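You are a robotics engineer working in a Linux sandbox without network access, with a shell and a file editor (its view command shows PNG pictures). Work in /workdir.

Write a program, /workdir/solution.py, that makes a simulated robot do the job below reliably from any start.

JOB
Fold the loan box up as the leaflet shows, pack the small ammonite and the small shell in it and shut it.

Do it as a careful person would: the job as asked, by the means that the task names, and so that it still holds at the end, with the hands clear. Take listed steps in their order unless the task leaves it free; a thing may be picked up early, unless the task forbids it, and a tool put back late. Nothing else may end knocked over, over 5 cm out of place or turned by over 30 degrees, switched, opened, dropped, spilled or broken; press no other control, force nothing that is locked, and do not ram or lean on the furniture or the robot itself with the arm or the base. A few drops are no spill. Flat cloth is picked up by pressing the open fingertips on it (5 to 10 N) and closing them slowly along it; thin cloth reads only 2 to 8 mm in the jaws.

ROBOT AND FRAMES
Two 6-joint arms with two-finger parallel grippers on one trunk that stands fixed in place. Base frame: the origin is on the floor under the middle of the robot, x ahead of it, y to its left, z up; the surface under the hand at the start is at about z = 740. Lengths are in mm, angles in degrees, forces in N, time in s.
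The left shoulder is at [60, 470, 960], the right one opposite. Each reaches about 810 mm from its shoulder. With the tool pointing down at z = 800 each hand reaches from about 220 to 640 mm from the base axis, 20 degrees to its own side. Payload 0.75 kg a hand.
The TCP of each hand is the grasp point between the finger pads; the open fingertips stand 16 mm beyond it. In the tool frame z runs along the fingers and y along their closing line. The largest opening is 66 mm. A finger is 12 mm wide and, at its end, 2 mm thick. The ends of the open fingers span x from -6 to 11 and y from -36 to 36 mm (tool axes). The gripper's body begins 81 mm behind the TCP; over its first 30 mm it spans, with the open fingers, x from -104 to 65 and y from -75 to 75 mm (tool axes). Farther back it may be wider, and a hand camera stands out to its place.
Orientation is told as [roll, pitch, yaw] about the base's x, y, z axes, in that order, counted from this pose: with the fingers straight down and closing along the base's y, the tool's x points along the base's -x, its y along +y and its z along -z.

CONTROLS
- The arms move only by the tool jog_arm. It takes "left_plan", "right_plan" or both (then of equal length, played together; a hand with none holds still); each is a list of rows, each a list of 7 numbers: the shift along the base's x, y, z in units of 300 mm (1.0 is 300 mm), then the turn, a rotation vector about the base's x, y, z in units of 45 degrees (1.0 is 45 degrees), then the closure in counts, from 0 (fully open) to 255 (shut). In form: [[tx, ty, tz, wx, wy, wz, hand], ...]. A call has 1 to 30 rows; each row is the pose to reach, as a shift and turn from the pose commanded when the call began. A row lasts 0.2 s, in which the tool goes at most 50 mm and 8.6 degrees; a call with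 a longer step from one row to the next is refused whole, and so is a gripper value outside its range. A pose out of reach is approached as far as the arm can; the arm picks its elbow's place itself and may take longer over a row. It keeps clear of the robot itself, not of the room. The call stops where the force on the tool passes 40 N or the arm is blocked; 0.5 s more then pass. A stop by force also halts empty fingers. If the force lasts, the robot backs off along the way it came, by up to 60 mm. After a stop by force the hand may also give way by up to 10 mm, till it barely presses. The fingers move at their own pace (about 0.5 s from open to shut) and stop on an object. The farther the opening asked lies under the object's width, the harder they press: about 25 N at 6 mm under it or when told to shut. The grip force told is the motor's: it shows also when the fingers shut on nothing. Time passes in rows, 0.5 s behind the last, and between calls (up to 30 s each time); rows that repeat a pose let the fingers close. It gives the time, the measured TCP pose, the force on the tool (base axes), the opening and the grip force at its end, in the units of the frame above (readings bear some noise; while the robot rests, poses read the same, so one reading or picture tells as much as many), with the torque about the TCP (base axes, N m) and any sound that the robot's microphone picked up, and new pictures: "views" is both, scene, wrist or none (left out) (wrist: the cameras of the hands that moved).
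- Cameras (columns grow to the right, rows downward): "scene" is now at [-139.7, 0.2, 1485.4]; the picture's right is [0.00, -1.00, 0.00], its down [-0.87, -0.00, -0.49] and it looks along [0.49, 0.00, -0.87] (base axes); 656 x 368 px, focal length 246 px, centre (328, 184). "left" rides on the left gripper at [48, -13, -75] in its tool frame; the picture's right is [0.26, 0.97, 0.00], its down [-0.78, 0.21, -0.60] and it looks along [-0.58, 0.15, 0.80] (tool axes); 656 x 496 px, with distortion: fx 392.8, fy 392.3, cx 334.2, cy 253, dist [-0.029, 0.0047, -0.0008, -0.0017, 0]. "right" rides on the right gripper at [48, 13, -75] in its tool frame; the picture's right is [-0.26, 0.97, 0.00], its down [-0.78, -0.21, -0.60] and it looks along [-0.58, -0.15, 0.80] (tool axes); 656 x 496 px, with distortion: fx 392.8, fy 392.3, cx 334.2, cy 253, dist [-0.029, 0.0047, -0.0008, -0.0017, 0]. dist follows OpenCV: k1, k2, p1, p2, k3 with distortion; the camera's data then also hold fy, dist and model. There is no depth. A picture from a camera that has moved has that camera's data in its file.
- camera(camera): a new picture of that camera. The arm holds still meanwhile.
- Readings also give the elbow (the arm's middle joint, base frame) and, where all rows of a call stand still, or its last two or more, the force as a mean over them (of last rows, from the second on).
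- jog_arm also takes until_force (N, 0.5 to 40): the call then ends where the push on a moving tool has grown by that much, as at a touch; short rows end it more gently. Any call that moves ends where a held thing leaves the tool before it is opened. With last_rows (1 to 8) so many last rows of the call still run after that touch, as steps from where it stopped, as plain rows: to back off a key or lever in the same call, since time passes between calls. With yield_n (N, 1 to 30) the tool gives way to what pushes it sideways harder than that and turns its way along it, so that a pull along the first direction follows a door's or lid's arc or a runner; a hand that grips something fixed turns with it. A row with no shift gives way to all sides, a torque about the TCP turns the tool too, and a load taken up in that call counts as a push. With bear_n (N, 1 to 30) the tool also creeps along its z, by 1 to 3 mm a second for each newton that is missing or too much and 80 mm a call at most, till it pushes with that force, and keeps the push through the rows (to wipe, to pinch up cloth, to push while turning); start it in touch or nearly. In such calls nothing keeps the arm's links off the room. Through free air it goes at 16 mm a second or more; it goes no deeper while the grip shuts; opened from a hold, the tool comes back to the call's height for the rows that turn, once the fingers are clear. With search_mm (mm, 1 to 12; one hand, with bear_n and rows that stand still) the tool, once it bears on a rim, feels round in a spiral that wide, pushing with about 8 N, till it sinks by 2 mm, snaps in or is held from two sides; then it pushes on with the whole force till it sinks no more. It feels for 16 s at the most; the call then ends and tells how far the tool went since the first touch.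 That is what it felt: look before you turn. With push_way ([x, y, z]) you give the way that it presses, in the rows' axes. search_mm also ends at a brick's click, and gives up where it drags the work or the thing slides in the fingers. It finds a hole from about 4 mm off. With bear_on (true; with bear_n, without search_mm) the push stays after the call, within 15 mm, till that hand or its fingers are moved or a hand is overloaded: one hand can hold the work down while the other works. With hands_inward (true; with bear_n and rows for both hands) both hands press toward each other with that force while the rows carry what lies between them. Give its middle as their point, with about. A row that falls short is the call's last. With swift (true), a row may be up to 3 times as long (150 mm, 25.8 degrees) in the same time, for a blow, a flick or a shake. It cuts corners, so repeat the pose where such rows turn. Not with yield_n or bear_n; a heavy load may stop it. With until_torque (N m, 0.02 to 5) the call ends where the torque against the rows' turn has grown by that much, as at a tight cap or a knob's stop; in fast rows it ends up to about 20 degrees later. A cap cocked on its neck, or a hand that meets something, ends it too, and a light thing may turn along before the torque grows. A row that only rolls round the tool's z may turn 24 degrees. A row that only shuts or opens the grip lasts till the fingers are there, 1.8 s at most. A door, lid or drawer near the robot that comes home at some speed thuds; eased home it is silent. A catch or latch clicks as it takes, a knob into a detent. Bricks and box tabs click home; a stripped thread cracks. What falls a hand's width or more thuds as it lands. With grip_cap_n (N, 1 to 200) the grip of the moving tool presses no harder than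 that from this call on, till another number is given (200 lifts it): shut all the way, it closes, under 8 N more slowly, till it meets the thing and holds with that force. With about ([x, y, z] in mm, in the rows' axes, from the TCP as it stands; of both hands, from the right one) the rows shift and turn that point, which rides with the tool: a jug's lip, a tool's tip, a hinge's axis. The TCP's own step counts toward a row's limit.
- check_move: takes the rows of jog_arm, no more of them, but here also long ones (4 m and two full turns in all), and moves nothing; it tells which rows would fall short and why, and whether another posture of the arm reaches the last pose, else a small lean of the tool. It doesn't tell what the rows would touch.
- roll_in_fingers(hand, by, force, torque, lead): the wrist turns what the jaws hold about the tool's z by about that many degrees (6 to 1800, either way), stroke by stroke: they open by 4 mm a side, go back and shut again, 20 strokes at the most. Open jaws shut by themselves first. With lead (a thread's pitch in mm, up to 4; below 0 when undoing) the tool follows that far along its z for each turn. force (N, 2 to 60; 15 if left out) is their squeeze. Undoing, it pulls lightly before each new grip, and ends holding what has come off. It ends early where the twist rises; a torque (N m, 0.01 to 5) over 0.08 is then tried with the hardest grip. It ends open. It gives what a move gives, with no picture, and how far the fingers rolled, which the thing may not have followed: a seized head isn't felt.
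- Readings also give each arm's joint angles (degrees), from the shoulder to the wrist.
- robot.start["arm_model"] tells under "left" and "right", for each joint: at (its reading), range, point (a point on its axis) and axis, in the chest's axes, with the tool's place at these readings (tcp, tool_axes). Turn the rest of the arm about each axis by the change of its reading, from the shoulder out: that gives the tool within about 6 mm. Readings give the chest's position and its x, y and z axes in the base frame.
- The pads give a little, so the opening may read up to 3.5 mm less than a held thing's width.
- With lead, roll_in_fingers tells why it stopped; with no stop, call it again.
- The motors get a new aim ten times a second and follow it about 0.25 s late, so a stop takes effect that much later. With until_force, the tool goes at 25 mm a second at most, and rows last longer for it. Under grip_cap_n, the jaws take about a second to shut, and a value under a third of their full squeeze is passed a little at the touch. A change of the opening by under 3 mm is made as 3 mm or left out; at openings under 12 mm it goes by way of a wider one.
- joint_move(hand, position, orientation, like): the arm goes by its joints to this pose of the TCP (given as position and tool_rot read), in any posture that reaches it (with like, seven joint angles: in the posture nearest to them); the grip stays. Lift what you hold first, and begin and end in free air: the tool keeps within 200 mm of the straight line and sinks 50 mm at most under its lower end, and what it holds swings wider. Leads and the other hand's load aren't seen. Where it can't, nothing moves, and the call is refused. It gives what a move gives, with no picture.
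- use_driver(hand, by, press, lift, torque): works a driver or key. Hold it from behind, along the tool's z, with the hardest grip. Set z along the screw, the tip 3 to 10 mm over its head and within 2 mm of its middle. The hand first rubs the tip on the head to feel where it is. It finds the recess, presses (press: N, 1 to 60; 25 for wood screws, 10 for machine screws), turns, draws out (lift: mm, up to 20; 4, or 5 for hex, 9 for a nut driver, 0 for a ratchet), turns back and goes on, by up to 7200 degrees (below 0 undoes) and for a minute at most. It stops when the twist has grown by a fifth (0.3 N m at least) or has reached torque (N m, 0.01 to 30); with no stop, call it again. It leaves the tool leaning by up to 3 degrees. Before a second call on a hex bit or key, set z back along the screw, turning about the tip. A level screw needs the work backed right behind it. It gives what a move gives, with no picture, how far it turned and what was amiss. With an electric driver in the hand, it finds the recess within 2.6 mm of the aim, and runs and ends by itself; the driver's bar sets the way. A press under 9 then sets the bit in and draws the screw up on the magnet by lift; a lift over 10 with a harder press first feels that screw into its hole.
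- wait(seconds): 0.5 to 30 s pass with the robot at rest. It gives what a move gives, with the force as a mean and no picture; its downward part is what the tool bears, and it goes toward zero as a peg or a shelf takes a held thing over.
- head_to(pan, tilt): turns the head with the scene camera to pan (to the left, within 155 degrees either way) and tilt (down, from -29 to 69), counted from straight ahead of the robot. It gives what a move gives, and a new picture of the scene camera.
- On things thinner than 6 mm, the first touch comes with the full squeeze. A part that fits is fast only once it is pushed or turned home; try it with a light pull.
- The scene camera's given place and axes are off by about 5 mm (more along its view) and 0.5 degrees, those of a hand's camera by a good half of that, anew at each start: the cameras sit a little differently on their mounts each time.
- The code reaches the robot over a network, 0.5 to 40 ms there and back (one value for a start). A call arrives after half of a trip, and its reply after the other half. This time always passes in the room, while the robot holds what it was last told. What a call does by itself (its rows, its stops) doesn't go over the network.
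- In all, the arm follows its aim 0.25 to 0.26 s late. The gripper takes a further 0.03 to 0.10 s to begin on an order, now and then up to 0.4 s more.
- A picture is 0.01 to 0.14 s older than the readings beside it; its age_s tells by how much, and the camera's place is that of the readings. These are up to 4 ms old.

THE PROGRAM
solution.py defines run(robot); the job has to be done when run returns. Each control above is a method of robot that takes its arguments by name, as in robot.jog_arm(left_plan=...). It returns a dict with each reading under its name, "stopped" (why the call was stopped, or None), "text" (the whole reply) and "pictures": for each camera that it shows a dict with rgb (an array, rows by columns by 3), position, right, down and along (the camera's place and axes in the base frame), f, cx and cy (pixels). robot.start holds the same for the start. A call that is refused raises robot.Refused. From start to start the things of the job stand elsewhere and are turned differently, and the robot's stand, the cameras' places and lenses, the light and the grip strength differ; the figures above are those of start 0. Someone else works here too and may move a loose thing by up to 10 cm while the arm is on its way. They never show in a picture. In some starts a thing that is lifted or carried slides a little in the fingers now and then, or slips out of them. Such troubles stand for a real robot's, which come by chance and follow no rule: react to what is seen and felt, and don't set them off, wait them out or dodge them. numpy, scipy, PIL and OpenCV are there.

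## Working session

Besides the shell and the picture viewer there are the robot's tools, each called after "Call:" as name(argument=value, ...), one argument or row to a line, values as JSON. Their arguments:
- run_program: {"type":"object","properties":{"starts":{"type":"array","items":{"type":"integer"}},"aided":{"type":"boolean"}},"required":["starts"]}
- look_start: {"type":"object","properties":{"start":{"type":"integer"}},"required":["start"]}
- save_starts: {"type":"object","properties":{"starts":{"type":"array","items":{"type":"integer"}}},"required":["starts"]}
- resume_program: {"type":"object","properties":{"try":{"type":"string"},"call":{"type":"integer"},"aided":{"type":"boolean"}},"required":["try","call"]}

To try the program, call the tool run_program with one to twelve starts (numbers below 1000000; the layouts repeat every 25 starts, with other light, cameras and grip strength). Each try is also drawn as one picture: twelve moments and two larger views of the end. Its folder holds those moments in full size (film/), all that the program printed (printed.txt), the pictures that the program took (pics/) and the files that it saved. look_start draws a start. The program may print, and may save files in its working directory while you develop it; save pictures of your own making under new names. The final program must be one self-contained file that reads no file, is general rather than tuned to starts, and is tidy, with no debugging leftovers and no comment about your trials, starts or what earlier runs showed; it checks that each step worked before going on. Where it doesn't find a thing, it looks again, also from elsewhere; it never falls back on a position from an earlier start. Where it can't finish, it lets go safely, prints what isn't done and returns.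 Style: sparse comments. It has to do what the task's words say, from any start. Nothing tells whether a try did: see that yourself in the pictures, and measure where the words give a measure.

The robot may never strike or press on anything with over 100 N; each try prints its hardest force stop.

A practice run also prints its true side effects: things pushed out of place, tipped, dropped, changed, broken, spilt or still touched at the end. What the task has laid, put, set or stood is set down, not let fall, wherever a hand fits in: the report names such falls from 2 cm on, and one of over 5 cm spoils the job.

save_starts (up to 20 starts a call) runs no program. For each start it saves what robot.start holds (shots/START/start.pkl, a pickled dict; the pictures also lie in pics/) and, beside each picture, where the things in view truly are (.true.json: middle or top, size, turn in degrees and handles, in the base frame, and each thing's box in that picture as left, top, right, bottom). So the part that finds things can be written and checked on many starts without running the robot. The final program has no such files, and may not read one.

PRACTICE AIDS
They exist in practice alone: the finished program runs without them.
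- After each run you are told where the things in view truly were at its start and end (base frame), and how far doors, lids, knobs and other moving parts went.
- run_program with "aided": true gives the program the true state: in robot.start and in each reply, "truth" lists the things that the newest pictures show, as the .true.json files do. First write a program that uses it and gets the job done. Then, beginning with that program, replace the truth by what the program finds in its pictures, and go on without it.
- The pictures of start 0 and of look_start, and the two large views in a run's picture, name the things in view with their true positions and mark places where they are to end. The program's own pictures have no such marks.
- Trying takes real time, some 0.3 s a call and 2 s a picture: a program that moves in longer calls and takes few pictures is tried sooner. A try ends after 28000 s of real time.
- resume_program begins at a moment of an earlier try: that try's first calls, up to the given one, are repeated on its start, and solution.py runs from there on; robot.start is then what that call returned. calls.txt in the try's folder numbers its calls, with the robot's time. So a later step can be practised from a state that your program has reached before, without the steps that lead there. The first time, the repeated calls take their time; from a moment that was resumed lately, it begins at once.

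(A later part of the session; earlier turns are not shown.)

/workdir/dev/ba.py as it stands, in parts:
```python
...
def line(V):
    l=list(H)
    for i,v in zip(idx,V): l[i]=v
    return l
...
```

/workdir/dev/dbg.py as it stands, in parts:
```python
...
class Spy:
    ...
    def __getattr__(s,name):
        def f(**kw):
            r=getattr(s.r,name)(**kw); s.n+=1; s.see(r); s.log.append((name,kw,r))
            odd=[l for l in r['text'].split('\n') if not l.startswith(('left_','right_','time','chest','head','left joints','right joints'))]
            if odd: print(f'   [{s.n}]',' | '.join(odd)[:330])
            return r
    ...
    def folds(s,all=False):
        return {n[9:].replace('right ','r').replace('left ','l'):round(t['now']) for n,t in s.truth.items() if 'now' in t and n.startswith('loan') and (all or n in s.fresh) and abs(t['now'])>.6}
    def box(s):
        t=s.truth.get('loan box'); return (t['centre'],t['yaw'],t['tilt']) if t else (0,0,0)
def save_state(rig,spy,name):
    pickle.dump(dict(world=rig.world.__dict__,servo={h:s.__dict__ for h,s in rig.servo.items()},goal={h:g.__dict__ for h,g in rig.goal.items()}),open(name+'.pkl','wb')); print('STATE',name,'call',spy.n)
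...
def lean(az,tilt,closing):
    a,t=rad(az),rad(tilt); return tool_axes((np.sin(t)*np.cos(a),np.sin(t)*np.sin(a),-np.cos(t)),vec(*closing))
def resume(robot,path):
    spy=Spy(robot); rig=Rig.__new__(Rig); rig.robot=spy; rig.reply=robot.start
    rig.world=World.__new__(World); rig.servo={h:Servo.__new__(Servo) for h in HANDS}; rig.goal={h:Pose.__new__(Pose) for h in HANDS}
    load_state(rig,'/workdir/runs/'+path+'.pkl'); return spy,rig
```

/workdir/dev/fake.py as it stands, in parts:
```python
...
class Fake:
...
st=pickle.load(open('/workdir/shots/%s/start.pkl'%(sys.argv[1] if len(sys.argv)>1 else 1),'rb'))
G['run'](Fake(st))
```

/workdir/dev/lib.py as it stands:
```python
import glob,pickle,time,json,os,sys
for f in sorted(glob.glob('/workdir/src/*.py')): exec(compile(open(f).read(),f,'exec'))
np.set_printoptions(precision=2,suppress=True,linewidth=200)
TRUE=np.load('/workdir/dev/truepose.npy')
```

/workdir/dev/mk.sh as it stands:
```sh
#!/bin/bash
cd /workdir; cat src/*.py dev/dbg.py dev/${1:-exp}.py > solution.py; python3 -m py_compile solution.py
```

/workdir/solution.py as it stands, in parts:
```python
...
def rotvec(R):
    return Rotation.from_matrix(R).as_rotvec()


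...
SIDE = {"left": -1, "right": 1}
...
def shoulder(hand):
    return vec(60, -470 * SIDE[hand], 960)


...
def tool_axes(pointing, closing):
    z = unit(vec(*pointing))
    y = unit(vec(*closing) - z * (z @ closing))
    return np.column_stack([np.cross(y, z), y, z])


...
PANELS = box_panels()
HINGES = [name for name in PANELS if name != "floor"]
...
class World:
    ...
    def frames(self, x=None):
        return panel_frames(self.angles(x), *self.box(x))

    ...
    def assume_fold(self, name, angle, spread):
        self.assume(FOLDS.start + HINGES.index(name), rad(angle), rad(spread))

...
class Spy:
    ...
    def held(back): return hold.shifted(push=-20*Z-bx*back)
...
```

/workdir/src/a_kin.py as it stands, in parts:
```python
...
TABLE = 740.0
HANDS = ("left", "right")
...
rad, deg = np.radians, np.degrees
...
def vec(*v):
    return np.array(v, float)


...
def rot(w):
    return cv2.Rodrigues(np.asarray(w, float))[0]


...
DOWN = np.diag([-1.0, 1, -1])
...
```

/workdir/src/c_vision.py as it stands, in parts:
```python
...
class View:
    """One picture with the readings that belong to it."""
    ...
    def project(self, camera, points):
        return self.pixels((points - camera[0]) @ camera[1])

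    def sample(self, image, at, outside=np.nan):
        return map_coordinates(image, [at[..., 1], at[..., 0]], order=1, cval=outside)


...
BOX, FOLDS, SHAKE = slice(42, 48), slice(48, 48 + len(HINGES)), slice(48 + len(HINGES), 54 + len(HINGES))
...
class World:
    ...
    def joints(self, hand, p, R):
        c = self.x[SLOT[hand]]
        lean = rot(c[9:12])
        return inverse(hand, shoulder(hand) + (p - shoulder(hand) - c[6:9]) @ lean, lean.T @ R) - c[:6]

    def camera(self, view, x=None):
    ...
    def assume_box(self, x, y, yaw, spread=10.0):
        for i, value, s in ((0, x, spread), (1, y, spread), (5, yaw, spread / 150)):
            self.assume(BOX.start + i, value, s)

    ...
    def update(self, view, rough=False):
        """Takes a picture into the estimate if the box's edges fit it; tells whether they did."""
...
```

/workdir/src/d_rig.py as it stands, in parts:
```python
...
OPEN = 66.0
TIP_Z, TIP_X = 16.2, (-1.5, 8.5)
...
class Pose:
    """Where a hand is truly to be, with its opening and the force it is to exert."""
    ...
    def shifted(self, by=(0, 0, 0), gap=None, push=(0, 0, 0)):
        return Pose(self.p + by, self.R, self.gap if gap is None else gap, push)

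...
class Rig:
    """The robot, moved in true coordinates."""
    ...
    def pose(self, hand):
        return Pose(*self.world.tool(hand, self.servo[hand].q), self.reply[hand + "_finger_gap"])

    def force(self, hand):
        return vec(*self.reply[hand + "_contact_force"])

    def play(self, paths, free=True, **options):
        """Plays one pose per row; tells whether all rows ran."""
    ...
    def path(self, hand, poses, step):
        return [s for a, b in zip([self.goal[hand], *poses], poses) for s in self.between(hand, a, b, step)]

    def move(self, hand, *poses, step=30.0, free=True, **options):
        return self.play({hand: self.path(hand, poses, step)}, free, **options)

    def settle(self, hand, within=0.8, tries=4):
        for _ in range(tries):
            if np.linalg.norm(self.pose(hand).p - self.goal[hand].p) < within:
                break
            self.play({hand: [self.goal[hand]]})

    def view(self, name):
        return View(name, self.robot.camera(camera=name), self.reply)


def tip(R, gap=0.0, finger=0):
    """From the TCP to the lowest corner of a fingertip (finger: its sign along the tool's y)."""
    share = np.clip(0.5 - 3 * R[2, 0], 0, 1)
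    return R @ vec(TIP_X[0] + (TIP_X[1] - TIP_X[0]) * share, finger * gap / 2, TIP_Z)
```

View /workdir/m.png

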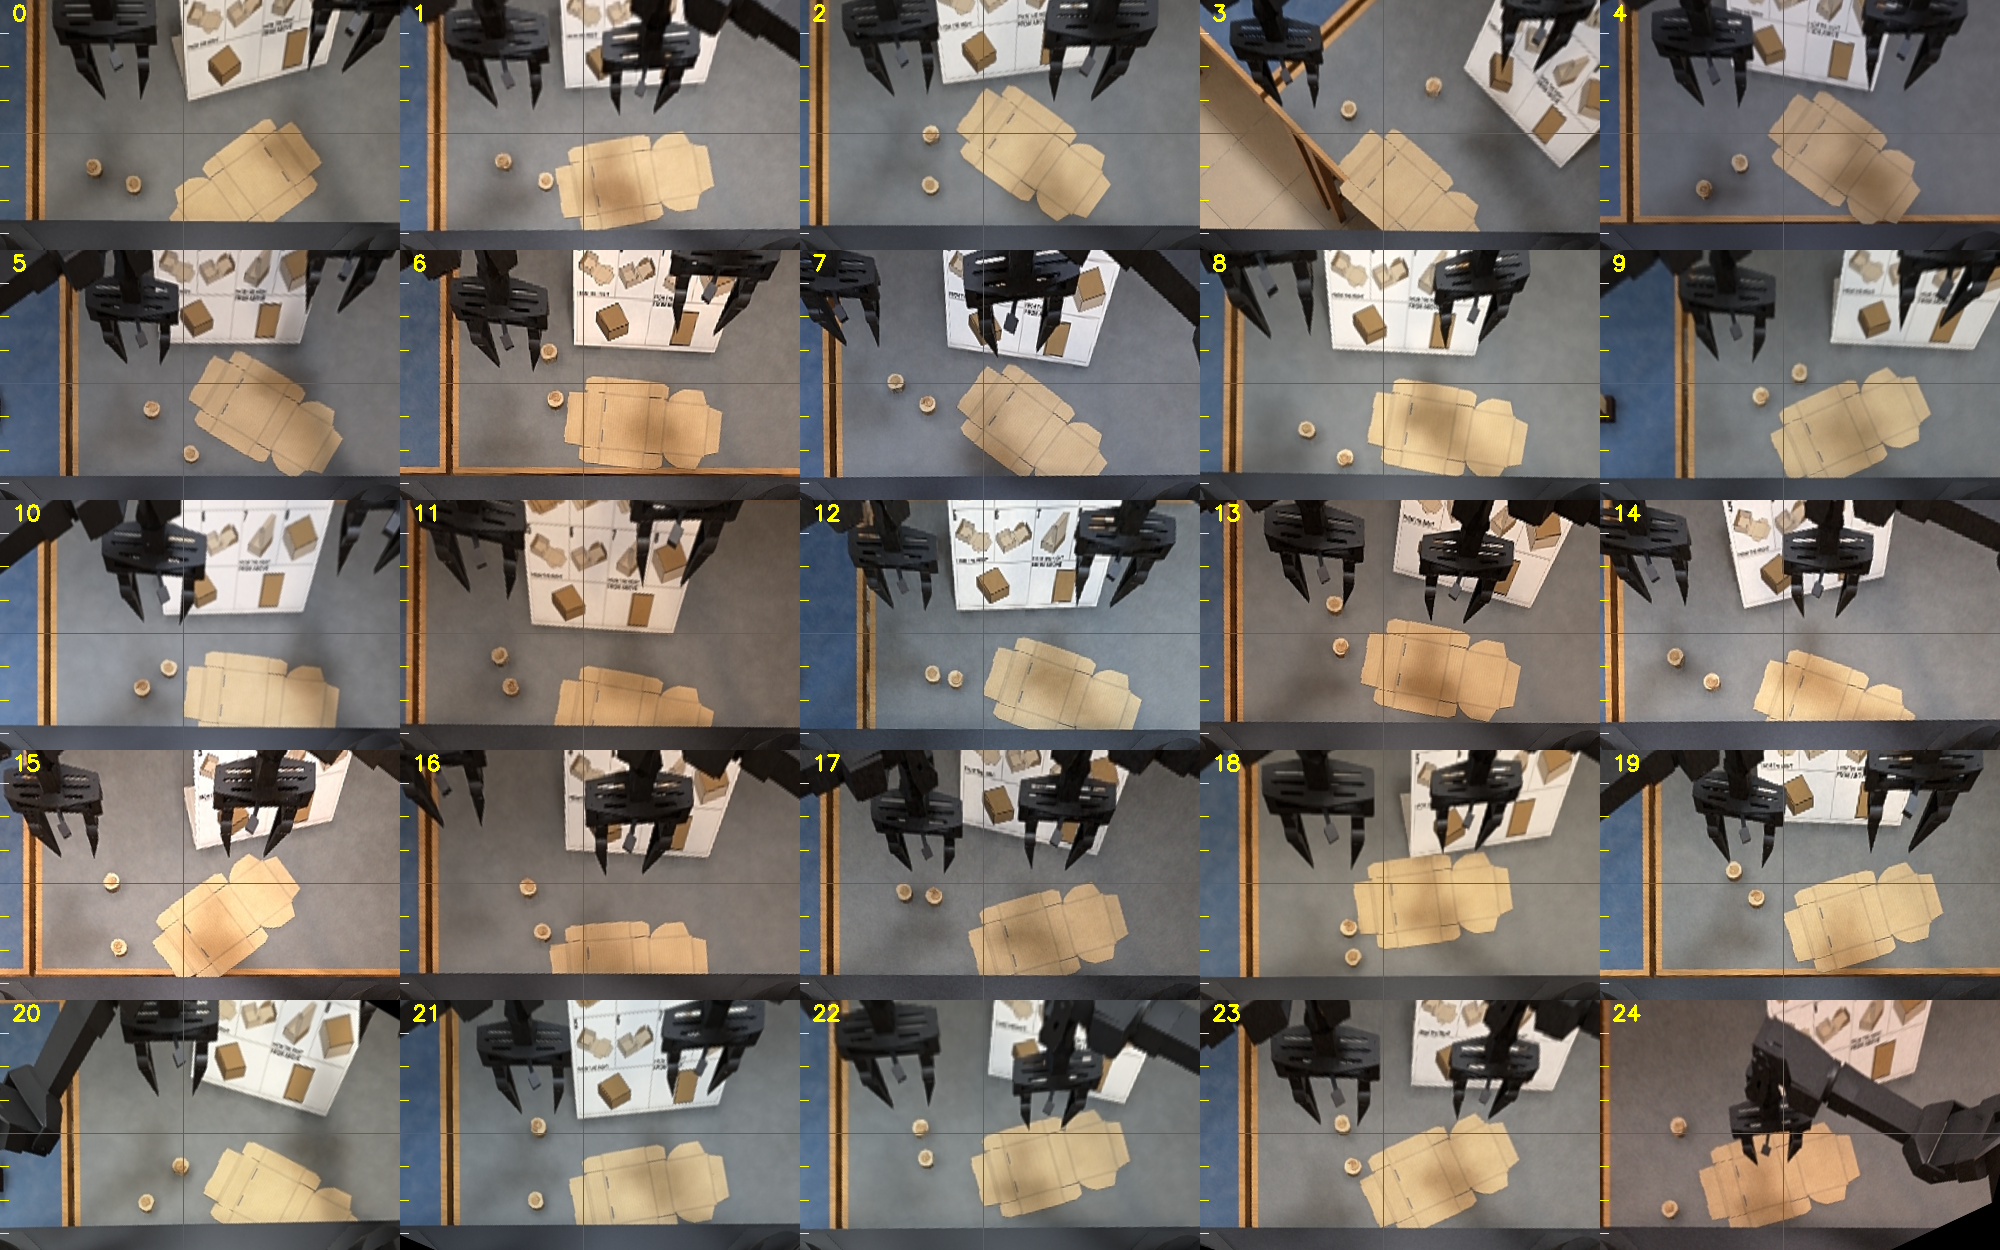

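```bash
cd /workdir && cat >> dev/dbg.py <<'EOF'
def fresh(robot,cal='cal1'):
    spy=Spy(robot); rig=Rig(spy); rig.world.x,rig.world.P=pickle.load(open(f'/workdir/dev/{cal}.pkl','rb'))
    rig.goal={h:rig.pose(h) for h in HANDS}; return spy,rig
def natural(w,hand,p,R):
    """of the two ways round, the one with the wrist less rolled"""
    return min((R,R@rot(Z*np.pi)),key=lambda A: abs(w.joints(hand,p,A)[5]+w.joints(hand,p,A)[3]*np.cos(w.joints(hand,p,A)[4])))
def travel(rig,hand,pose,height=860,above=25):
    a=rig.goal[hand]; up=lambda s: s.shifted(Z*max(0,height-s.p[2]))
    rig.move(hand,up(a),up(pose),pose.shifted(Z*above),step=40)
PARK={'left':Pose((320,330,950),DOWN),'right':Pose((320,-400,950),DOWN)}
EOF
cat > dev/exp.py <<'EOF'
def run(robot):
    spy,rig=fresh(robot); w=rig.world; views=[]
    rig.play({h:rig.path(h,[PARK[h]],40) for h in HANDS})
    R0=lean(-75,42,X); p=vec(400,40,830)
    Rr=natural(w,'right',vec(380,-150,950),lean(80,12,X))
    for at in (vec(400,-130,990),vec(330,-120,1000)):
        rig.move('right',Pose(at,Rr),step=40)
        for roll in (-110,-90,-60,-30,0,30,60,90,110)[::1 if at[0]>350 else -2]:
            rig.move('left',Pose(p,natural(w,'left',p,R0)@rot(Z*rad(roll))),step=40)
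            v=rig.view('right'); views.append((v.rgb.astype(np.uint8),w.camera(v),v.focal,v.centre,v.dist,rig.pose('left').p,rig.pose('left').R))
    pickle.dump(views,open('hull.pkl','wb'))
    rig.move('right',PARK['right'],step=40)
    for name,to in (('small ammonite',vec(430,320,751)),('small shell',vec(330,300,751))):
        c=vec(*spy.truth[name]['centre']); R=natural(w,'left',c,lean(0,0,Y))
        g=Pose(c*(1,1,0)+Z*(TABLE+TIP_Z+3),R)
        travel(rig,'left',g,820,30); rig.settle('left'); rig.move('left',g,step=10); f0=rig.force('left')
        rig.play({'left':[g.shifted(gap=0)]*7},free=False,grip_cap_n=12); print(name,'gap',rig.reply['left_finger_gap'],rig.reply['left_gripper_force'])
        g=g.shifted(gap=0); t=Pose(to*(1,1,0)+Z*g.p[2],R,0)
        rig.move('left',g.shifted(Z*30),t.shifted(Z*30),t.shifted(Z*8),step=20); print(rig.force('left'),rig.reply['left_finger_gap'],spy.truth[name]['centre'])
        rig.move('left',t.shifted(-Z),step=4,free=False); rig.move('left',t.shifted(gap=OPEN),free=False,grip_cap_n=200); rig.move('left',t.shifted(Z*50,gap=OPEN))
    rig.move('left',PARK['left'],step=40)
    o,B=w.box(); at=vec(0,30,1.5); R=natural(w,'right',o,lean(100,12,B[:,0]))
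    a=Pose(o+B@at-tip(R),R); travel(rig,'right',a,820,6); rig.settle('right')
    rig.move('right',a.shifted(push=-10*Z),step=3,free=False); print('press',rig.force('right'),rig.pose('right').p-a.p)
    o2,B2=vec(340,-120,o[2]),rot(Z*np.pi); R2=B2@B.T@R
    b=Pose(o2+B2@at-tip(R2),R2,push=-10*Z)
    rig.move('right',b,step=6,free=False); print('dragged',rig.force('right'),rig.pose('right').p-b.p,spy.box())
    rig.move('right',b.shifted(Z*3),b.shifted(Z*20),step=5,free=False); print(spy.box())
    w.assume_box(*o2[:2],np.pi,6)
    for h in (100,160):
        rig.move('right',Pose((350,-230,740+h),natural(w,'right',o,lean(80,0,X))),step=40); print(w.update(rig.view('right')),w.quality,w.x[BOX][:2],deg(w.x[BOX][5]),spy.box())
    save_state(rig,spy,'a')
EOF
dev/mk.sh && python3 dev/fake.py 2>&1 | tail -5
```

```text
    ~~~~~~~~^^^^^^^^^^
  File "/workdir/solution.py", line 655, in run
    c=vec(*spy.truth[name]['centre']); R=natural(w,'left',c,lean(0,0,Y))
           ~~~~~~~~~^^^^^^
KeyError: 'small ammonite'
```

```bash
cd /workdir && python3 - <<'EOF'
s=open('dev/fake.py').read()
s=s.replace("G['run'](Fake(st))","import json,glob\nst['truth']=[t for f in glob.glob('/workdir/shots/%s/pics/*.true.json'%(sys.argv[1] if len(sys.argv)>1 else 1)) for t in json.load(open(f))['things']]\nG['run'](Fake(st))")
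open('dev/fake.py','w').write(s)
EOF
python3 dev/fake.py 2>&1 | tail -5
```

```text
False (np.int64(34), np.int64(366)) [ 340. -120.] 180.0 ([360.0, -92.0, 741.0], -170.0, 0)
   [59] 
   [60] 
False (np.int64(18), np.int64(404)) [ 340. -120.] 180.0 ([360.0, -92.0, 741.0], -170.0, 0)
STATE a call 60
```

Call:
run_program(
  starts=[1],
  aided=true,
)

```text
start 1: the program ran to its end; ended at 105 s after 68 calls; force stops 0; side effects: none; picture: runs/020_start1/film.png
truly, at the start (base frame, mm): loan box middle [360.0, -92.0, 741.0], turned -170.0 degrees; small ammonite middle [420.0, 243.0, 751.0], turned -99.0 degrees; loan box inside top [360.0, -94.0, 743.0], turned -170.0 degrees; small shell middle [359.0, 117.0, 751.0], turned 174.0 degrees; loan box right side middle [255.0, -110.0, 741.0], turned to -0.0 degrees (shut 90.0, open 0.0); loan box back wall middle [376.0, -184.0, 741.0], turned to -0.0 degrees (shut 90.0, open 0.0); loan box front wall middle [343.0, 1.0, 741.0], turned to -0.0 degrees (shut 90.0, open 0.0); loan box right back ear middle [271.0, -202.0, 741.0], turned to 0.0 degrees (shut 90.0, open 0.0); loan box wall top middle [339.0, 28.0, 741.0], turned to -0.0 degrees (shut 90.0, open 0.0); loan box right front ear middle [239.0, -17.0, 741.0], turned to -0.0 degrees (shut 90.0, open 0.0); loan box left side middle [464.0, -73.0, 741.0], turned to -0.0 degrees (shut 90.0, open 0.0); loan box inner wall middle [334.0, 55.0, 741.0], turned to 0.0 degrees (shut 90.0, open 0.0); loan box left back ear middle [480.0, -165.0, 741.0], turned to 0.0 degrees (shut 90.0, open 0.0); loan box left front ear middle [448.0, 20.0, 741.0], turned to -0.0 degrees (shut 90.0, open 0.0); loan box lid middle [391.0, -271.0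, 741.0], turned to 0.0 degrees (shut 90.0, open 0.0); loan box right lid wing middle [298.0, -291.0, 741.0], turned to 0.0 degrees (shut 90.0, open 0.0)
truly, at the end (base frame, mm): loan box middle [339.0, -107.0, 741.0], turned -169.0 degrees; small ammonite middle [430.0, 320.0, 751.0], turned -99.0 degrees; loan box inside top [340.0, -109.0, 743.0], turned -169.0 degrees; small shell middle [332.0, 300.0, 751.0], turned 176.0 degrees; loan box back wall middle [357.0, -199.0, 741.0], turned to 0.0 degrees (shut 90.0, open 0.0); loan box lid middle [373.0, -286.0, 741.0], turned to -0.0 degrees (shut 90.0, open 0.0); loan box right back ear middle [252.0, -218.0, 742.0], turned to 0.0 degrees (shut 90.0, open 0.0); loan box right lid wing middle [280.0, -307.0, 742.0], turned to 0.0 degrees (shut 90.0, open 0.0); loan box left back ear middle [461.0, -179.0, 742.0], turned to 0.0 degrees (shut 90.0, open 0.0); loan box left lid wing middle [467.0, -272.0, 742.0], turned to 0.0 degrees (shut 90.0, open 0.0); loan box lid flap middle [388.0, -369.0, 741.0], turned to 0.0 degrees (shut 90.0, open 0.0); loan box right side middle [235.0, -127.0, 742.0], turned to 0.0 degrees (shut 90.0, open 0.0); loan box left side middle [444.0, -88.0, 742.0], turned to 0.0 degrees (shut 90.0, open 0.0); loan box front wall middle [322.0, -15.0, 742.0], turned to 0.0 degrees (shut 90.0, open 0.0); loan box right front ear middle [218.0, -33.0, 742.0], turned to 0.0 degrees (shut 90.0, open 0.0); loan box wall top middle [317.0, 13.0, 742.0], turned to -0.0 degrees (shut 90.0, open 0.0)
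truly, parts that move: loan box right side turns from 90 (shut) to 0 (open) degrees: -0 at the start, -0 to -0 on the way, 0 at the end; loan box back wall turns from 90 (shut) to 0 (open) degrees: -0 at the start, -0 to -0 on the way, 0 at the end; loan box front wall turns from 90 (shut) to 0 (open) degrees: -0 at the start, -0 to -0 on the way, 0 at the end; loan box right back ear turns from 90 (shut) to 0 (open) degrees: 0 at the start, 0 to 0 on the way, 0 at the end; loan box wall top turns from 90 (shut) to 0 (open) degrees: -0 at the start, -0 to -0 on the way, -0 at the end; loan box right front ear turns from 90 (shut) to 0 (open) degrees: -0 at the start, -0 to -0 on the way, 0 at the end; loan box left side turns from 90 (shut) to 0 (open) degrees: -0 at the start, -0 to -0 on the way, 0 at the end; loan box inner wall turns from 90 (shut) to 0 (open) degrees: 0 at the start, 0 to 0 on the way, -0 at the end
   [4] taken
   [6] taken
   [8] taken
   [10] taken
   [12] taken
   [14] taken
   [16] taken
   [20] taken
   [22] taken
   [25] taken
   [28] taken
   [30] taken
   [32] taken
   [34] taken
small ammonite gap 48.4 10.1
[-0.5 -0.3  0.1] 48.4 [430.0, 320.0, 760.0]
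small shell gap 43.7 10.4
[-0.4 -0.1  0.7] 43.4 [330.0, 301.0, 759.0]
press [-4.8 -4.8 19.6] [ 0.1 -2.6  0.1]
dragged [3.6 2.5 4. ] [ 4.5 -0.9  0.5] ([341.0, -106.0, 741.0], -169.0, 0)
([339.0, -107.0, 741.0], -169.0, 0)
   [66] taken
True (np.int64(320), np.int64(320)) [ 340.5 -111.3] 190.19638030191118 ([339.0, -107.0, 741.0], -169.0, 0)
   [68] taken
True (np.int64(365), np.int64(365)) [ 340.5 -111.4] 190.20016509118446 ([339.0, -107.0, 741.0], -169.0, 0)
STATE a call 68
```

```bash
cd /workdir && cat > dev/hull.py <<'EOF'
exec(open('/workdir/dev/lib.py').read())
x,P=pickle.load(open('dev/cal1.pkl','rb')); print(x[BOX][:3],deg(x[BOX][5]),TRUE[1])
V=pickle.load(open('runs/020_start1/hull.pkl','rb'))
g=np.stack(np.meshgrid(np.arange(-120,90,2.),np.arange(-100,100,2.),np.arange(-230,24,2.),indexing='ij'),-1)
vote=np.zeros(g.shape[:3],int)
for rgb,cam,f,c,d,p,R in V:
    v=View.__new__(View); v.focal,v.centre,v.dist=f,c,d
    at=v.project(cam,p+g@R.T); s=cv2.GaussianBlur(rgb.astype(np.float32),(0,0),.8)
    light=(s.max(2)>75).astype(np.float32)
    vote+=v.sample(light,at,0)>0.5
solid=vote<1
ims=[]
for ax in (0,1,2):
    m=solid[:,:,55:].sum(ax) if ax==2 else solid.sum(ax); m=cv2.resize(np.clip((m>0)*90+m*5,0,255).astype(np.uint8).T,None,fx=5,fy=5,interpolation=cv2.INTER_NEAREST); ims.append(cv2.copyMakeBorder(m,0,640-m.shape[0],0,10,cv2.BORDER_CONSTANT,value=128))
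top=cv2.cvtColor(np.hstack(ims),cv2.COLOR_GRAY2BGR)
low=np.hstack([cv2.resize((255*(V[i][0][...,::-1]/255.)**.7).astype(np.uint8),None,fx=.79,fy=.79) for i in (1,4,6)])
W=max(top.shape[1],low.shape[1]); pad=lambda a: cv2.copyMakeBorder(a,0,0,0,W-a.shape[1],cv2.BORDER_CONSTANT)
cv2.imwrite('m.png',np.vstack([pad(top),pad(low)]))
EOF
python3 dev/hull.py
```

```text
[361.73 -92.94 741.5 ] 190.03234311369752 [359.63 -91.92  -2.97]
```

View /workdir/m.png

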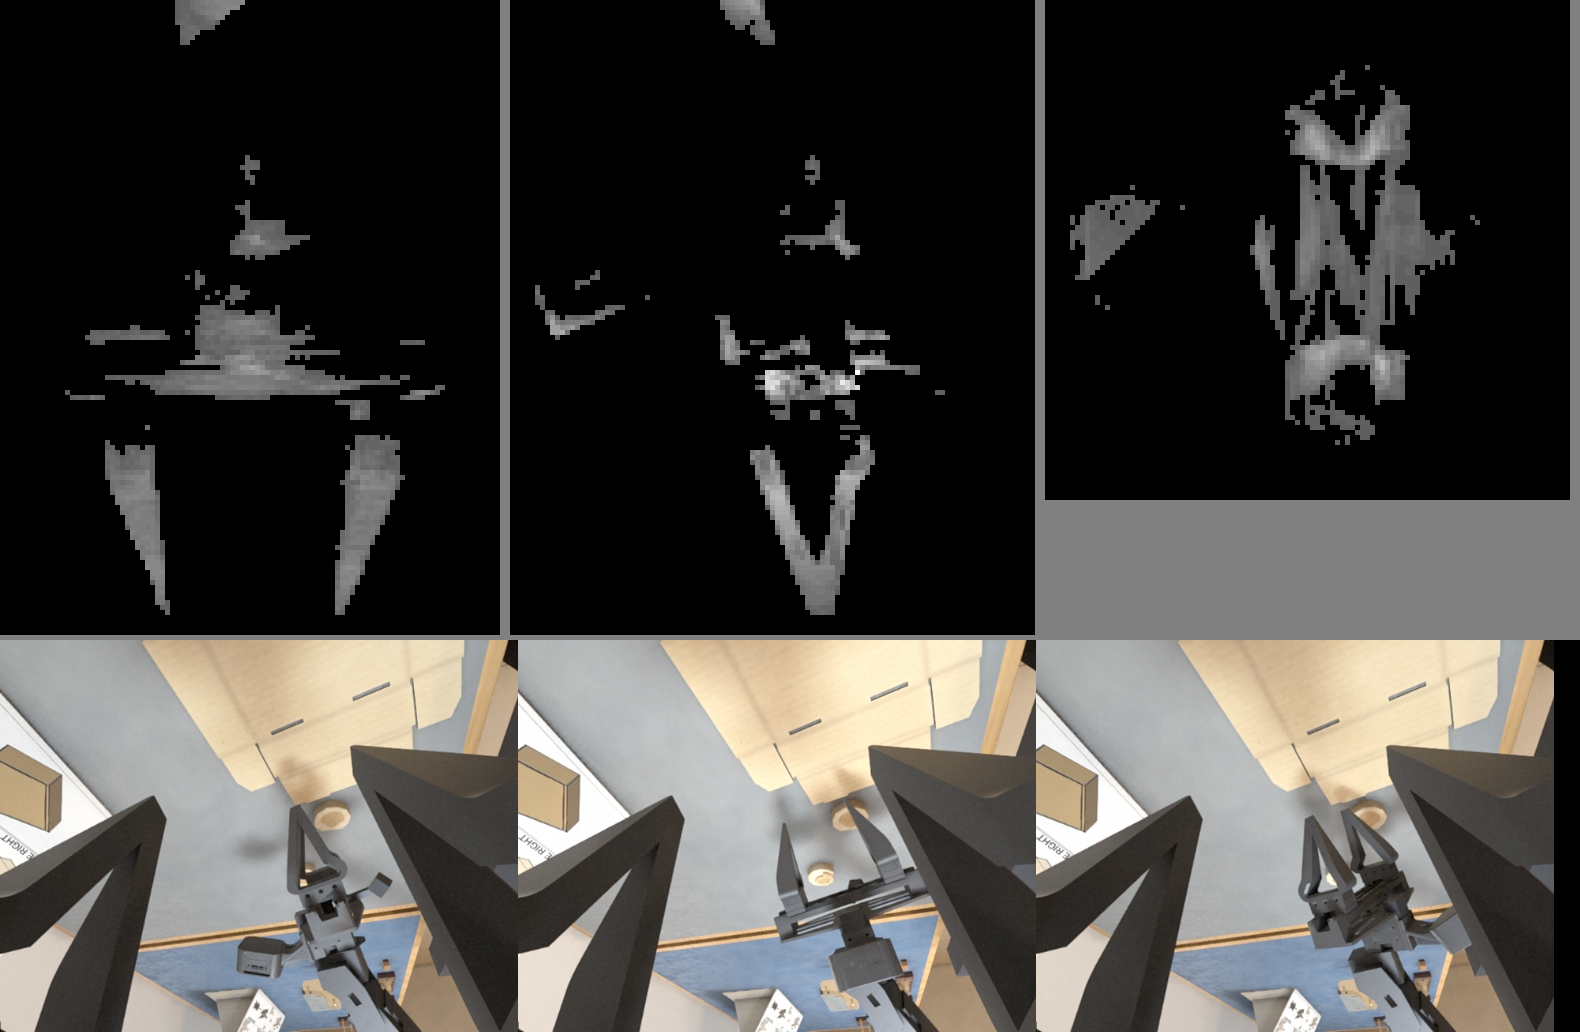

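```bash
cd /workdir && python3 - <<'EOF'
s=open('dev/hull.py').read()
s=s.replace("light=(s.max(2)>75)","light=((s.max(2)>135)|(s[...,0]-s[...,2]>25)|(s[...,2]-s[...,0]>32))")
s=s[:s.index("top=cv2")]+"""top=cv2.cvtColor(np.hstack(ims),cv2.COLOR_GRAY2BGR)
for z in range(-200,21,20): cv2.line(top,(0,(z+230)*5//2),(1040,(z+230)*5//2),(0,90,0)); cv2.putText(top,str(z),(2,(z+230)*5//2),0,.45,(0,255,255))
for y in range(-80,81,20): cv2.line(top,((y+100)*5//2,0),((y+100)*5//2,640),(0,90,0)); cv2.putText(top,str(y),((y+100)*5//2,630),0,.45,(0,255,255))
for x in range(-100,81,20): cv2.line(top,(510+(x+120)*5//2,0),(510+(x+120)*5//2,640),(0,90,0)); cv2.putText(top,str(x),(510+(x+120)*5//2,630),0,.45,(0,255,255))
cv2.imwrite('m.png',top)"""
open('dev/hull.py','w').write(s)
EOF
python3 dev/hull.py
```

```text
[361.73 -92.94 741.5 ] 190.03234311369752 [359.63 -91.92  -2.97]
```

View /workdir/m.png

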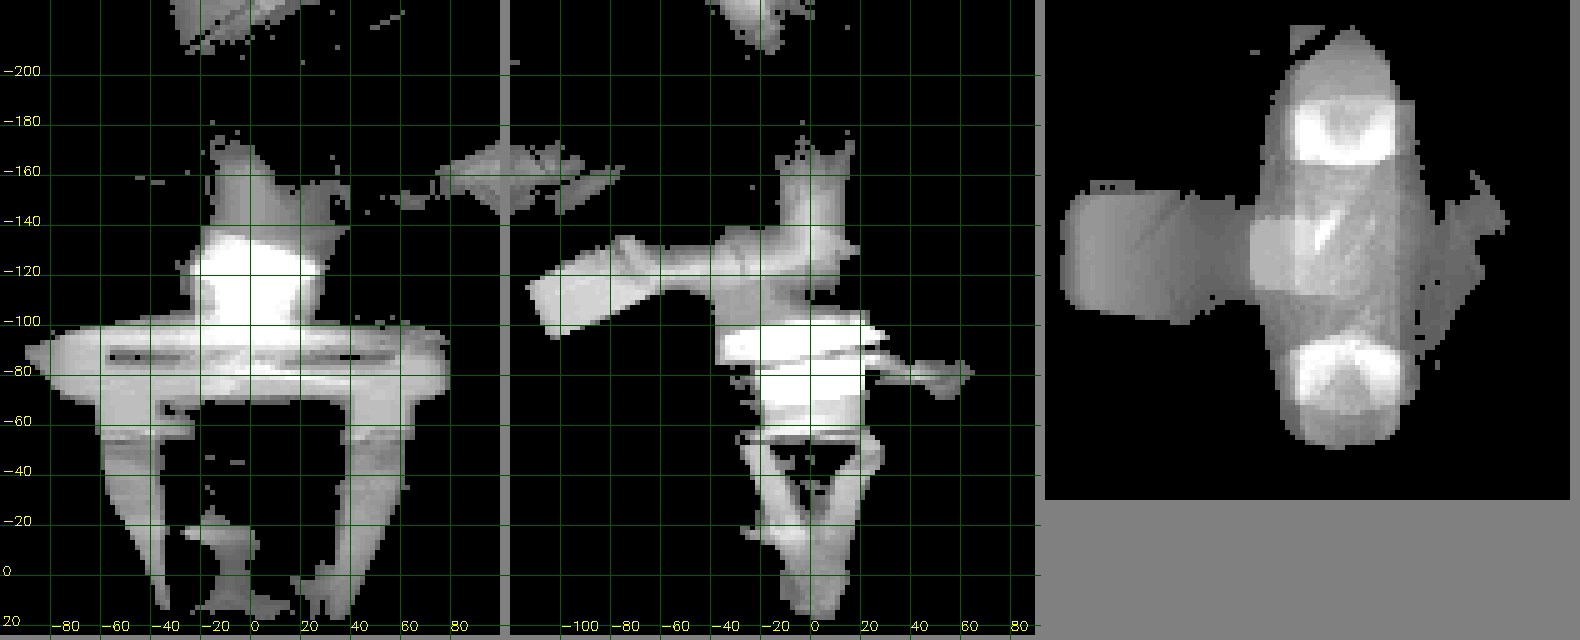

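```bash
cd /workdir && sed -n '/^def run/,$p' runs/017_start1/solution.py; cat runs/017_start1/printed.txt | cut -c1-200 | head -30
```

```text
def run(robot):
    spy,rig=resume(robot,'015_start1/a'); w=rig.world
    w.x[BOX.start:BOX.start+2]=(363.3,-97.3)
    o,B=w.box(); bx,by=B[:,0],B[:,1]
    def show(tag,h='right'):
        p=rig.pose(h); print(tag,'tip',(p.p+tip(p.R,p.gap,f)-o)@B,'gap',p.gap,'F',rig.force(h)@B,spy.folds(True),spy.box())
    R0=tool_axes(-Z,bx); f=-1; print(R0[:,0]@B,deg(w.joints('right',o-bx*100+by*96+Z*30,R0)))
    def pinch(al,gap=OPEN,dz=0):
        T=rot(by*rad(al))
        return Pose(o+B@vec(-HALF_X,96,dz)+T@B@vec(-25.5,0,3.5+TIP_Z),T@R0,gap)
    rig.move('right',rig.goal['right'].shifted(-bx*5),rig.goal['right'].shifted(Z*50-bx*5),pinch(0,dz=40),pinch(0,dz=2),step=20); rig.settle('right'); show('over')
    spy.camera(camera='right')
    rig.play({'right':[pinch(0,0)]*6},free=False,grip_cap_n=18); show('pinch')
    for al in (10,20,35,50):
        rig.move('right',pinch(al,0),step=10,free=False); show(al)
    spy.camera(camera='right')
    rig.move('right',pinch(30,0),step=10,free=False); show(30)
    rig.move('right',pinch(25,62,dz=3),pinch(25,62,dz=60),step=10,free=False,grip_cap_n=200); show('off')
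    def at(r,th,y,push=0,dz=0):
        d=vec(-np.cos(rad(th)),0,np.sin(rad(th)))
        return Pose(o+B@(vec(-HALF_X,y,dz)+d*r)-tip(R0,OPEN,f),R0,push=-push*(B@d))
    rig.move('right',at(58,5,30,dz=60),at(58,5,30)); show('beside')
    spy.camera(camera='scene'); save_state(rig,spy,'a')
    rig.move('right',at(48,10,30),at(42,25,30),at(38,40,30),at(38,50,30),step=5,free=False); show('50')
    t0=50
    for th in (70,90,120,150,170,178,70):
        rig.move('right',*[at(38,t,30) for t in np.linspace(t0,th,int(abs(th-t0)/10)+2)[1:]],step=8,free=False); show(th); t0=th
    spy.camera(camera='right'); spy.camera(camera='scene'); show('')
    save_state(rig,spy,'b')
    pickle.dump(spy.log,open('log.pkl','wb'))
[ 0.  1. -0.] [ 34.3  45.8  75.4   2.3  60.1 -65.2]
over tip [-141.3  100.5    7. ] gap 66.0 F [-3.8 -1.4 -1.2] {'lback ear': 21} ([363.0, -98.0, 741.0], -169.0, 0)
   [6] taken
pinch tip [-129.3  101.9    3.8] gap 42.5 F [-0.8  1.8  2.1] {'lback ear': 18} ([362.0, -98.0, 741.0], -170.0, 0)
10 tip [-128.1  103.     9. ] gap 42.5 F [-5.3 -2.1 -3.4] {'lback ear': 15, 'lside': 9} ([362.0, -99.0, 742.0], -170.0, 0)
20 tip [-125.4  103.4   17.1] gap 42.5 F [-4.6 -0.6 -2.6] {'lback ear': 15, 'lside': 19} ([362.0, -99.0, 741.0], -170.0, 0)
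35 tip [-119.5  103.1   27.8] gap 42.5 F [-2.5 -1.3 -2.5] {'lback ear': 16, 'lside': 34} ([362.0, -99.0, 742.0], -170.0, 0)
50 tip [-110.7  103.6   37.2] gap 42.5 F [-0.6 -0.3  1.3] {'lback ear': 16, 'lside': 48} ([362.0, -99.0, 741.0], -170.0, 0)
   [12] taken
30 tip [-121.8  101.9   25.6] gap 42.5 F [0.6 1.5 1.3] {'lback ear': 17, 'lside': 28} ([362.0, -99.0, 741.0], -170.0, 0)
off tip [-131.3  101.1   87. ] gap 61.7 F [ 0.   0.6 -1.8] {'lback ear': 17, 'lside': 21} ([362.0, -99.0, 741.0], -170.0, 0)
beside tip [-138.2   30.5    3.6] gap 64.5 F [0.  0.2 0.9] {'lback ear': 17, 'lside': 21} ([362.0, -99.0, 741.0], -170.0, 0)
   [16] taken
STATE a call 16
50 tip [-112.1   37.2   30.1] gap 65.1 F [-7.4 -2.9 -3.4] {'lback ear': 17, 'lside': 48} ([360.0, -102.0, 742.0], -172.0, 0)
70 tip [-102.2   36.6   37.3] gap 65.1 F [-6.4 -1.9 -1.4] {'lback ear': 17, 'lside': 62} ([360.0, -103.0, 741.0], -172.0, 0)
90 tip [-91.2  36.3  42. ] gap 65.1 F [-5.8 -0.8 -0.4] {'lback ear': 17, 'lside': 76} ([360.0, -103.0, 741.0], -172.0, 0)
120 tip [-73.9  34.6  41.6] gap 65.4 F [-7.2 -0.3  1.2] {'lback ear': 17, 'lside': 98} ([360.0, -103.0, 742.0], -172.0, 0)
150 tip [-67.7  34.5  32.7] gap 66.0 F [-7.4 -0.1  9.1] {'lback ear': 17, 'front wall': 2, 'lside': 112, 'rfront ear': 1, 'back wall': -6, 'lid': 4} ([360.0, -103.0, 743.0], -172.0, 1)
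170 tip [-69.3  34.2  26. ] gap 66.0 F [-10.1  -0.   11.7] {'lback ear': 17, 'front wall': 2, 'lside': 113, 'rfront ear': 2, 'back wall': -6, 'lid': 4} ([360.0, -103.0, 743.0], -172.0, 2)
178 tip [-70.4  34.1  23.1] gap 66.0 F [-11.3  -0.   13.3] {'lback ear': 17, 'front wall': 2, 'lside': 114, 'rfront ear': 2, 'back wall': -6, 'lid': 4} ([360.0, -103.0, 743.0], -172.0, 2)
70 tip [-93.6  30.2  35.6] gap 64.5 F [2.6 1.  0.8] {'lback ear': 16, 'front wall': 1, 'lside': 65, 'rfront ear': 1} ([354.0, -108.0, 741.0], -176.0, 0)
   [25] taken
   [26] taken
 tip [-93.6  30.2  35.6] gap 64.5 F [2.6 1.  0.8] {'lback ear': 16, 'front wall': 1, 'lside': 65, 'rfront ear': 1} ([354.0, -108.0, 741.0], -176.0, 0)
STATE b call 26
```

```bash
cd /workdir && sed -n '/^def run/,$p' runs/018_start1/solution.py | head -24; cat runs/018_start1/printed.txt | cut -c1-200 | head -12
```

```text
def run(robot):
    spy,rig=resume(robot,'016_start1/a'); w=rig.world
    o,B=w.box(); bx,by=B[:,0],B[:,1]
    def show(tag,h='right'):
        p=rig.pose(h); print(tag,'tip',(p.p+tip(p.R,p.gap,f)-o)@B,'F',rig.force(h)@B,spy.folds(True),spy.box())
    hold=rig.goal['left']; Rr=rig.goal['right'].R; f=1 if Rr[:,1]@bx<0 else -1
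    def at(r,th,y=0,push=0,dz=0,up=0):
        d=vec(-np.cos(rad(th)),0,np.sin(rad(th))); n=vec(d[2],0,-d[0])
        return Pose(o+B@(vec(-HALF_X,y,dz)+d*r)-tip(Rr,OPEN,f),Rr,push=B@(up*n-push*d))
    def held(back): return hold.shifted(push=-20*Z-bx*back)
    rig.play({'right':[at(55,0,dz=-2)]*2+[at(49.4,0,push=4,dz=-2)]*2,'left':[held(0)]},free=False); show('in')
    arc=[at(49.4,0,push=p,dz=-2) for p in (8,12,14)]+[at(49.4,t,push=14,dz=-1,up=4*min(1,t/15)) for t in range(3,46,3)]
    rig.play({'right':arc,'left':[held(b) for b in (3,6,8)]},free=False); show('arc')
    rig.play({'right':[at(49.4,45,push=p,up=3) for p in (9,4,0)]+[at(62,40)]*2,'left':[held(b) for b in (5,2,0)]},free=False); show('off')
    rig.move('right',at(60,5),step=10); show('beside')
    def sweep(t0,th):
        rig.move('right',*[at(40,t,up=4 if th>t0 else 0) for t in np.linspace(t0,th,int(abs(th-t0)/10)+2)[1:]],step=8,free=False); show(th)
    rig.move('right',at(48,10,up=2),at(42,25,up=4),at(40,40,up=4),step=5,free=False); show('40')
    sweep(40,90); sweep(90,25); sweep(25,90); spy.wait(seconds=30); sweep(90,25)
    for k in range(3): sweep(25,90); sweep(90,25)
    sweep(25,120); sweep(120,135); sweep(135,150); sweep(150,165); sweep(165,176)
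    spy.camera(camera='right'); sweep(176,40)
    spy.camera(camera='right'); spy.camera(camera='scene'); show('')
    save_state(rig,spy,'b')
in tip [-131.2   -1.8   -1. ] F [-8.5 -2.2 -1.3] {'lback ear': 4} ([360.0, -93.0, 741.0], -169.0, 0)
arc tip [-115.8    0.7   34.5] F [-12.4  -2.3   4.6] {'lside': 46, 'lback ear': 4} ([360.0, -94.0, 741.0], -170.0, 0)
off tip [-130.     1.4   37.8] F [3.8 2.3 0.8] {'lside': 19, 'lback ear': 4} ([360.0, -95.0, 741.0], -170.0, 0)
beside tip [-140.7   -0.7    4.5] F [4.  1.2 1. ] {'lside': 19, 'lback ear': 4} ([360.0, -95.0, 741.0], -170.0, 0)
40 tip [-110.5   -6.3   30.2] F [-4.2 -1.9 -1.5] {'lside': 21, 'lback ear': 4} ([360.0, -95.0, 741.0], -170.0, 0)
90 tip [-75.2  -5.   39.7] F [-3.8 -2.7 -1.3] {'lside': 21, 'lback ear': 4} ([360.0, -95.0, 741.0], -170.0, 0)
25 tip [-117.7    1.    16.3] F [2.9 0.6 1. ] {'lside': 20, 'lback ear': 4} ([360.0, -95.0, 741.0], -170.0, 0)
90 tip [-75.4  -5.9  38.3] F [-3.  -2.2 -1.1] {'lside': 20, 'lback ear': 4} ([360.0, -95.0, 741.0], -170.0, 0)
25 tip [-118.7    0.6   16. ] F [3.8 1.6 0.8] {'lside': 20, 'lback ear': 4} ([360.0, -95.0, 741.0], -170.0, 0)
90 tip [-75.1  -5.4  39.7] F [-4.  -2.  -1.1] {'lside': 20, 'lback ear': 4} ([360.0, -95.0, 741.0], -170.0, 0)
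25 tip [-117.7    1.    16.5] F [3.6 1.1 0. ] {'lside': 20, 'lback ear': 4} ([360.0, -95.0, 741.0], -170.0, 0)
90 tip [-74.6  -5.4  39.8] F [-4.5 -1.4 -1. ] {'lside': 20, 'lback ear': 4} ([360.0, -95.0, 741.0], -170.0, 0)
```

```bash
cd /workdir && cat > dev/ops.py <<'EOF'
class Crease:
    def __init__(self, world, name, along=0.0):
        panel = PANELS[name]
        R, t = world.frames()[panel.parent]
        self.out, self.up = R @ panel.outward, R[:, 2]
        self.axis = np.cross(self.out, self.up)
        self.origin = t + R @ panel.pivot + along * self.axis
    def ray(self, a): return self.out * np.cos(rad(a)) + self.up * np.sin(rad(a))
    def at(self, r, a): return self.origin + r * self.ray(a)
class Finger:
    def __init__(s,hand,R,outward=None):
        s.hand,s.R=hand,R; s.which=0 if outward is None else np.sign(R[:,1]@outward)
    def at(s,p,push=(0,0,0),gap=OPEN):
        gap=gap*abs(s.which); return Pose(p-tip(s.R,gap,s.which),s.R,gap,push)
class Lab:
    def __init__(s,spy,rig): s.spy,s.rig,s.w=spy,rig,rig.world; s.held=None
    def loc(s,p): o,B=s.w.box(); return (p-o)@B
    def show(s,tag,f=None):
        t=''
        if f: p=s.rig.pose(f.hand); t=f"tip {s.loc(p.p+tip(p.R,p.gap,f.which))} F {s.rig.force(f.hand)@s.w.box()[1]}"
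        print(tag,t,' '.join(f'{k}={v}' for k,v in s.spy.folds(True).items()),*s.spy.box())
    def truth(s,spread=1.0):
        names={'front':'front wall','top':'wall top','inner':'inner wall','back':'back wall','flap':'lid flap','left wing':'left lid wing','right wing':'right lid wing'}
        for n in HINGES:
            t=s.spy.truth.get('loan box '+names.get(n,n))
            if t: s.w.assume_fold(n,t['now'],spread if abs(t['now'])>1 else .3)
    def look(s,hand,spread=3):
        v=s.rig.view(hand); s.truth(); b=s.w.x[BOX]; s.w.assume_box(b[0],b[1],b[5],spread); s.w.quality=(0,0)
        print('look',s.w.update(v),*s.w.quality,s.w.x[BOX][:2],round(deg(s.w.x[BOX][5]),1),*s.spy.box())
    def posture(s,hand,p,toward,leaning,closing):
        z=toward*np.sin(rad(leaning))-Z*np.cos(rad(leaning)); return natural(s.w,hand,p,tool_axes(z,closing))
    def hold(s,hand,x,y,leaning=40,force=20,height=830):
        o,B=s.w.box(); p=o+B@vec(x,y,1.5); f=Finger(hand,s.posture(hand,p,Y*SIDE[hand],leaning,X))
        travel(s.rig,hand,f.at(p),height,6); s.rig.settle(hand,1.5)
        s.rig.move(hand,f.at(p,-force*Z),step=3,free=False); s.held=(f,p,force)
    def brace(s,back=0*Z): f,p,force=s.held; return f.at(p,-force*Z+back)
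    def release(s):
        f,p,_=s.held; s.rig.move(f.hand,f.at(p),f.at(p+Z*30),step=8,free=False); s.held=None
    def drag(s,x,y,yaw,spots):
        o,B=s.w.box(); o2,B2=vec(x,y,o[2]),rot(Z*yaw); fs={}
        for h,at in spots.items():
            fs[h]=f=Finger(h,s.posture(h,o,Y*SIDE[h],25,X)); travel(s.rig,h,f.at(o+B@vec(*at,1.5)),830,6)
        def at(k,force,dz=0): 
            Bk=rot(rotvec(B2@B.T)*k)@B; return {h:fs[h].at(o+(o2-o)*k+Bk@vec(*a,1.5+dz),-force*Z) for h,a in spots.items()}
        n=int(max(np.linalg.norm(at(1,0)[h].p-at(0,0)[h].p) for h in spots)/6)+2
        rows=[at(0,0,3),at(0,0),at(0,5),at(0,10),at(0,10)]+[at(k,10) for k in np.linspace(0,1,n)]+[at(1,10),at(1,5),at(1,0),at(1,0,5),at(1,0,15),at(1,0,35)]
        s.rig.play({h:[r[h] for r in rows] for h in spots},free=False); s.w.assume_box(x,y,yaw,6); s.show('dragged')
    def edge_finger(s,hand,c,leaning=20,tilt=9):
        along=c.axis*np.sign(c.axis@(c.origin-shoulder(hand)))
        return Finger(hand,rot(-c.axis*rad(tilt))@s.posture(hand,c.origin,along,leaning,c.out),c.out)
    def lift(s,f,c,L,radial,up,to=45):
        rig,h,H=s.rig,f.hand,s.held[0].hand
        travel(rig,h,f.at(c.at(L+8,0)+Z*4),830,0); rig.settle(h)
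        e=lambda a,push,dz,lift=0,r=L: f.at(c.at(r,a)+Z*dz,lift*c.ray(a+90)-push*c.ray(a))
        rig.play({h:[e(0,0,-2,r=L+6)]*2+[e(0,4,-2)]*2},free=False); s.show('in',f)
        arc=[e(0,radial*k,-2) for k in (.55,.85,1)]+[e(a,radial,-1,up*min(1,a/15)) for a in range(3,to+1,3)]
        rig.play({h:arc,H:[s.brace(c.out*radial*k) for k in (.2,.4,.55)]},free=False); s.show('arc',f)
        rig.play({h:[e(to,radial*k,0,up*.75) for k in (.65,.3,0)]+[e(to-5,0,0,r=L+13)]*2,H:[s.brace(c.out*radial*k) for k in (.35,.15,0)]},free=False)
        rig.move(h,f.at(c.at(L+12,0)+Z*5),step=10); s.show('beside',f)
    def ride(s,f,c,L,a,force,r):
        if a>80: return f.at(c.at(r,a)-c.ray(a+90)*1.5,c.ray(a+90)*force,np.interp(a,(80,130),(OPEN,30)))
        depth=min(L-r,L*np.sin(rad(a))-3)
        return f.at(c.at(L,a)+f.R[:,2]*0-c.ray(80)*depth,c.ray(155)*force/np.sin(rad(min(90,a+25))))
    def sweep(s,f,c,L,a0,a1,force,r):
        s.rig.move(f.hand,*[s.ride(f,c,L,a,force,r) for a in np.linspace(a0,a1,int(abs(a1-a0)/10)+2)],step=8,free=False); s.show(a1,f)
    def back(s,f,c,L,a0,a1,r):
        s.rig.move(f.hand,*[f.at(c.at(r,a)-c.ray(a+90)*1.5,gap=np.interp(a,(80,130),(OPEN,30))) for a in np.linspace(a0,a1,int(abs(a1-a0)/10)+2)],step=8,free=False)
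        s.rig.move(f.hand,s.rig.goal[f.hand].shifted(Z*45))
    def ear(s,hand,name,to=150,wait=20,r=45):
        c=Crease(s.w,name); f=Finger(hand,s.posture(hand,c.origin,Y*SIDE[hand],5,X))
        def at(a,force=0):
            n=c.ray(a+90); m=n@f.R; thick=abs(m[0])*14+abs(m[1])*13
            p=c.at(r,a)-n*(thick+1.5); return f.at(p+Z*0,n*force)
        travel(s.rig,hand,at(-15),850,0); s.rig.settle(hand,1.5)
        for a0,a1 in ((-15,90),(90,to)):
            s.rig.move(hand,*[at(a,1.5*(a>0)) for a in np.linspace(a0,a1,int((a1-a0)/10)+2)[1:]],step=10,free=False); s.show(a1,f)
        s.spy.wait(seconds=wait)
        s.rig.move(hand,*[at(a) for a in np.linspace(to,75,8)],step=10,free=False); s.rig.move(hand,s.rig.goal[hand].shifted(Z*50)); s.show('rest')
EOF
cat > dev/mk.sh <<'EOF'
#!/bin/bash
cd /workdir; cat src/*.py dev/dbg.py dev/ops.py dev/${1:-exp}.py > solution.py; python3 -m py_compile solution.py
EOF
sed -i "s/if odd: print/if odd and odd!=['taken'] and odd!=['']: print/" dev/dbg.py
cat > dev/exp.py <<'EOF'
def run(robot):
    spy,rig=resume(robot,'020_start1/a'); w=rig.world; L=Lab(spy,rig)
    L.drag(382,-60,np.pi,{'left':(0,-95),'right':(0,150)})
    view=Pose((370,-170,860),natural(w,'right',vec(370,-170,860),lean(85,0,X)))
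    rig.move('right',view); L.look('right',6)
    L.hold('left',0,-20)
    for name in ('left side','right side'):
        c=Crease(w,name); f=L.edge_finger('right',c)
        L.lift(f,c,49.4,14,4); L.sweep(f,c,49.4,19,138,3.5,36); spy.wait(seconds=30); L.show('held',f); L.back(f,c,49.4,138,55,36); L.show('rest')
        rig.move('right',rig.goal['right'].shifted(Z*20),view); L.look('right')
    save_state(rig,spy,'a')
    for name in ('left back ear','right back ear'): L.ear('right',name)
    rig.move('right',view); L.look('right'); L.release(); rig.move('left',rig.goal['left'].shifted(vec(0,120,60)))
    save_state(rig,spy,'b')
EOF
dev/mk.sh && python3 dev/fake.py 2>&1 | tail -3
```

```text
rest   [360.0, -92.0, 741.0] -170.0 0
look False 15 267 [382. -60.] 180.0 [360.0, -92.0, 741.0] -170.0 0
STATE b call 65
```

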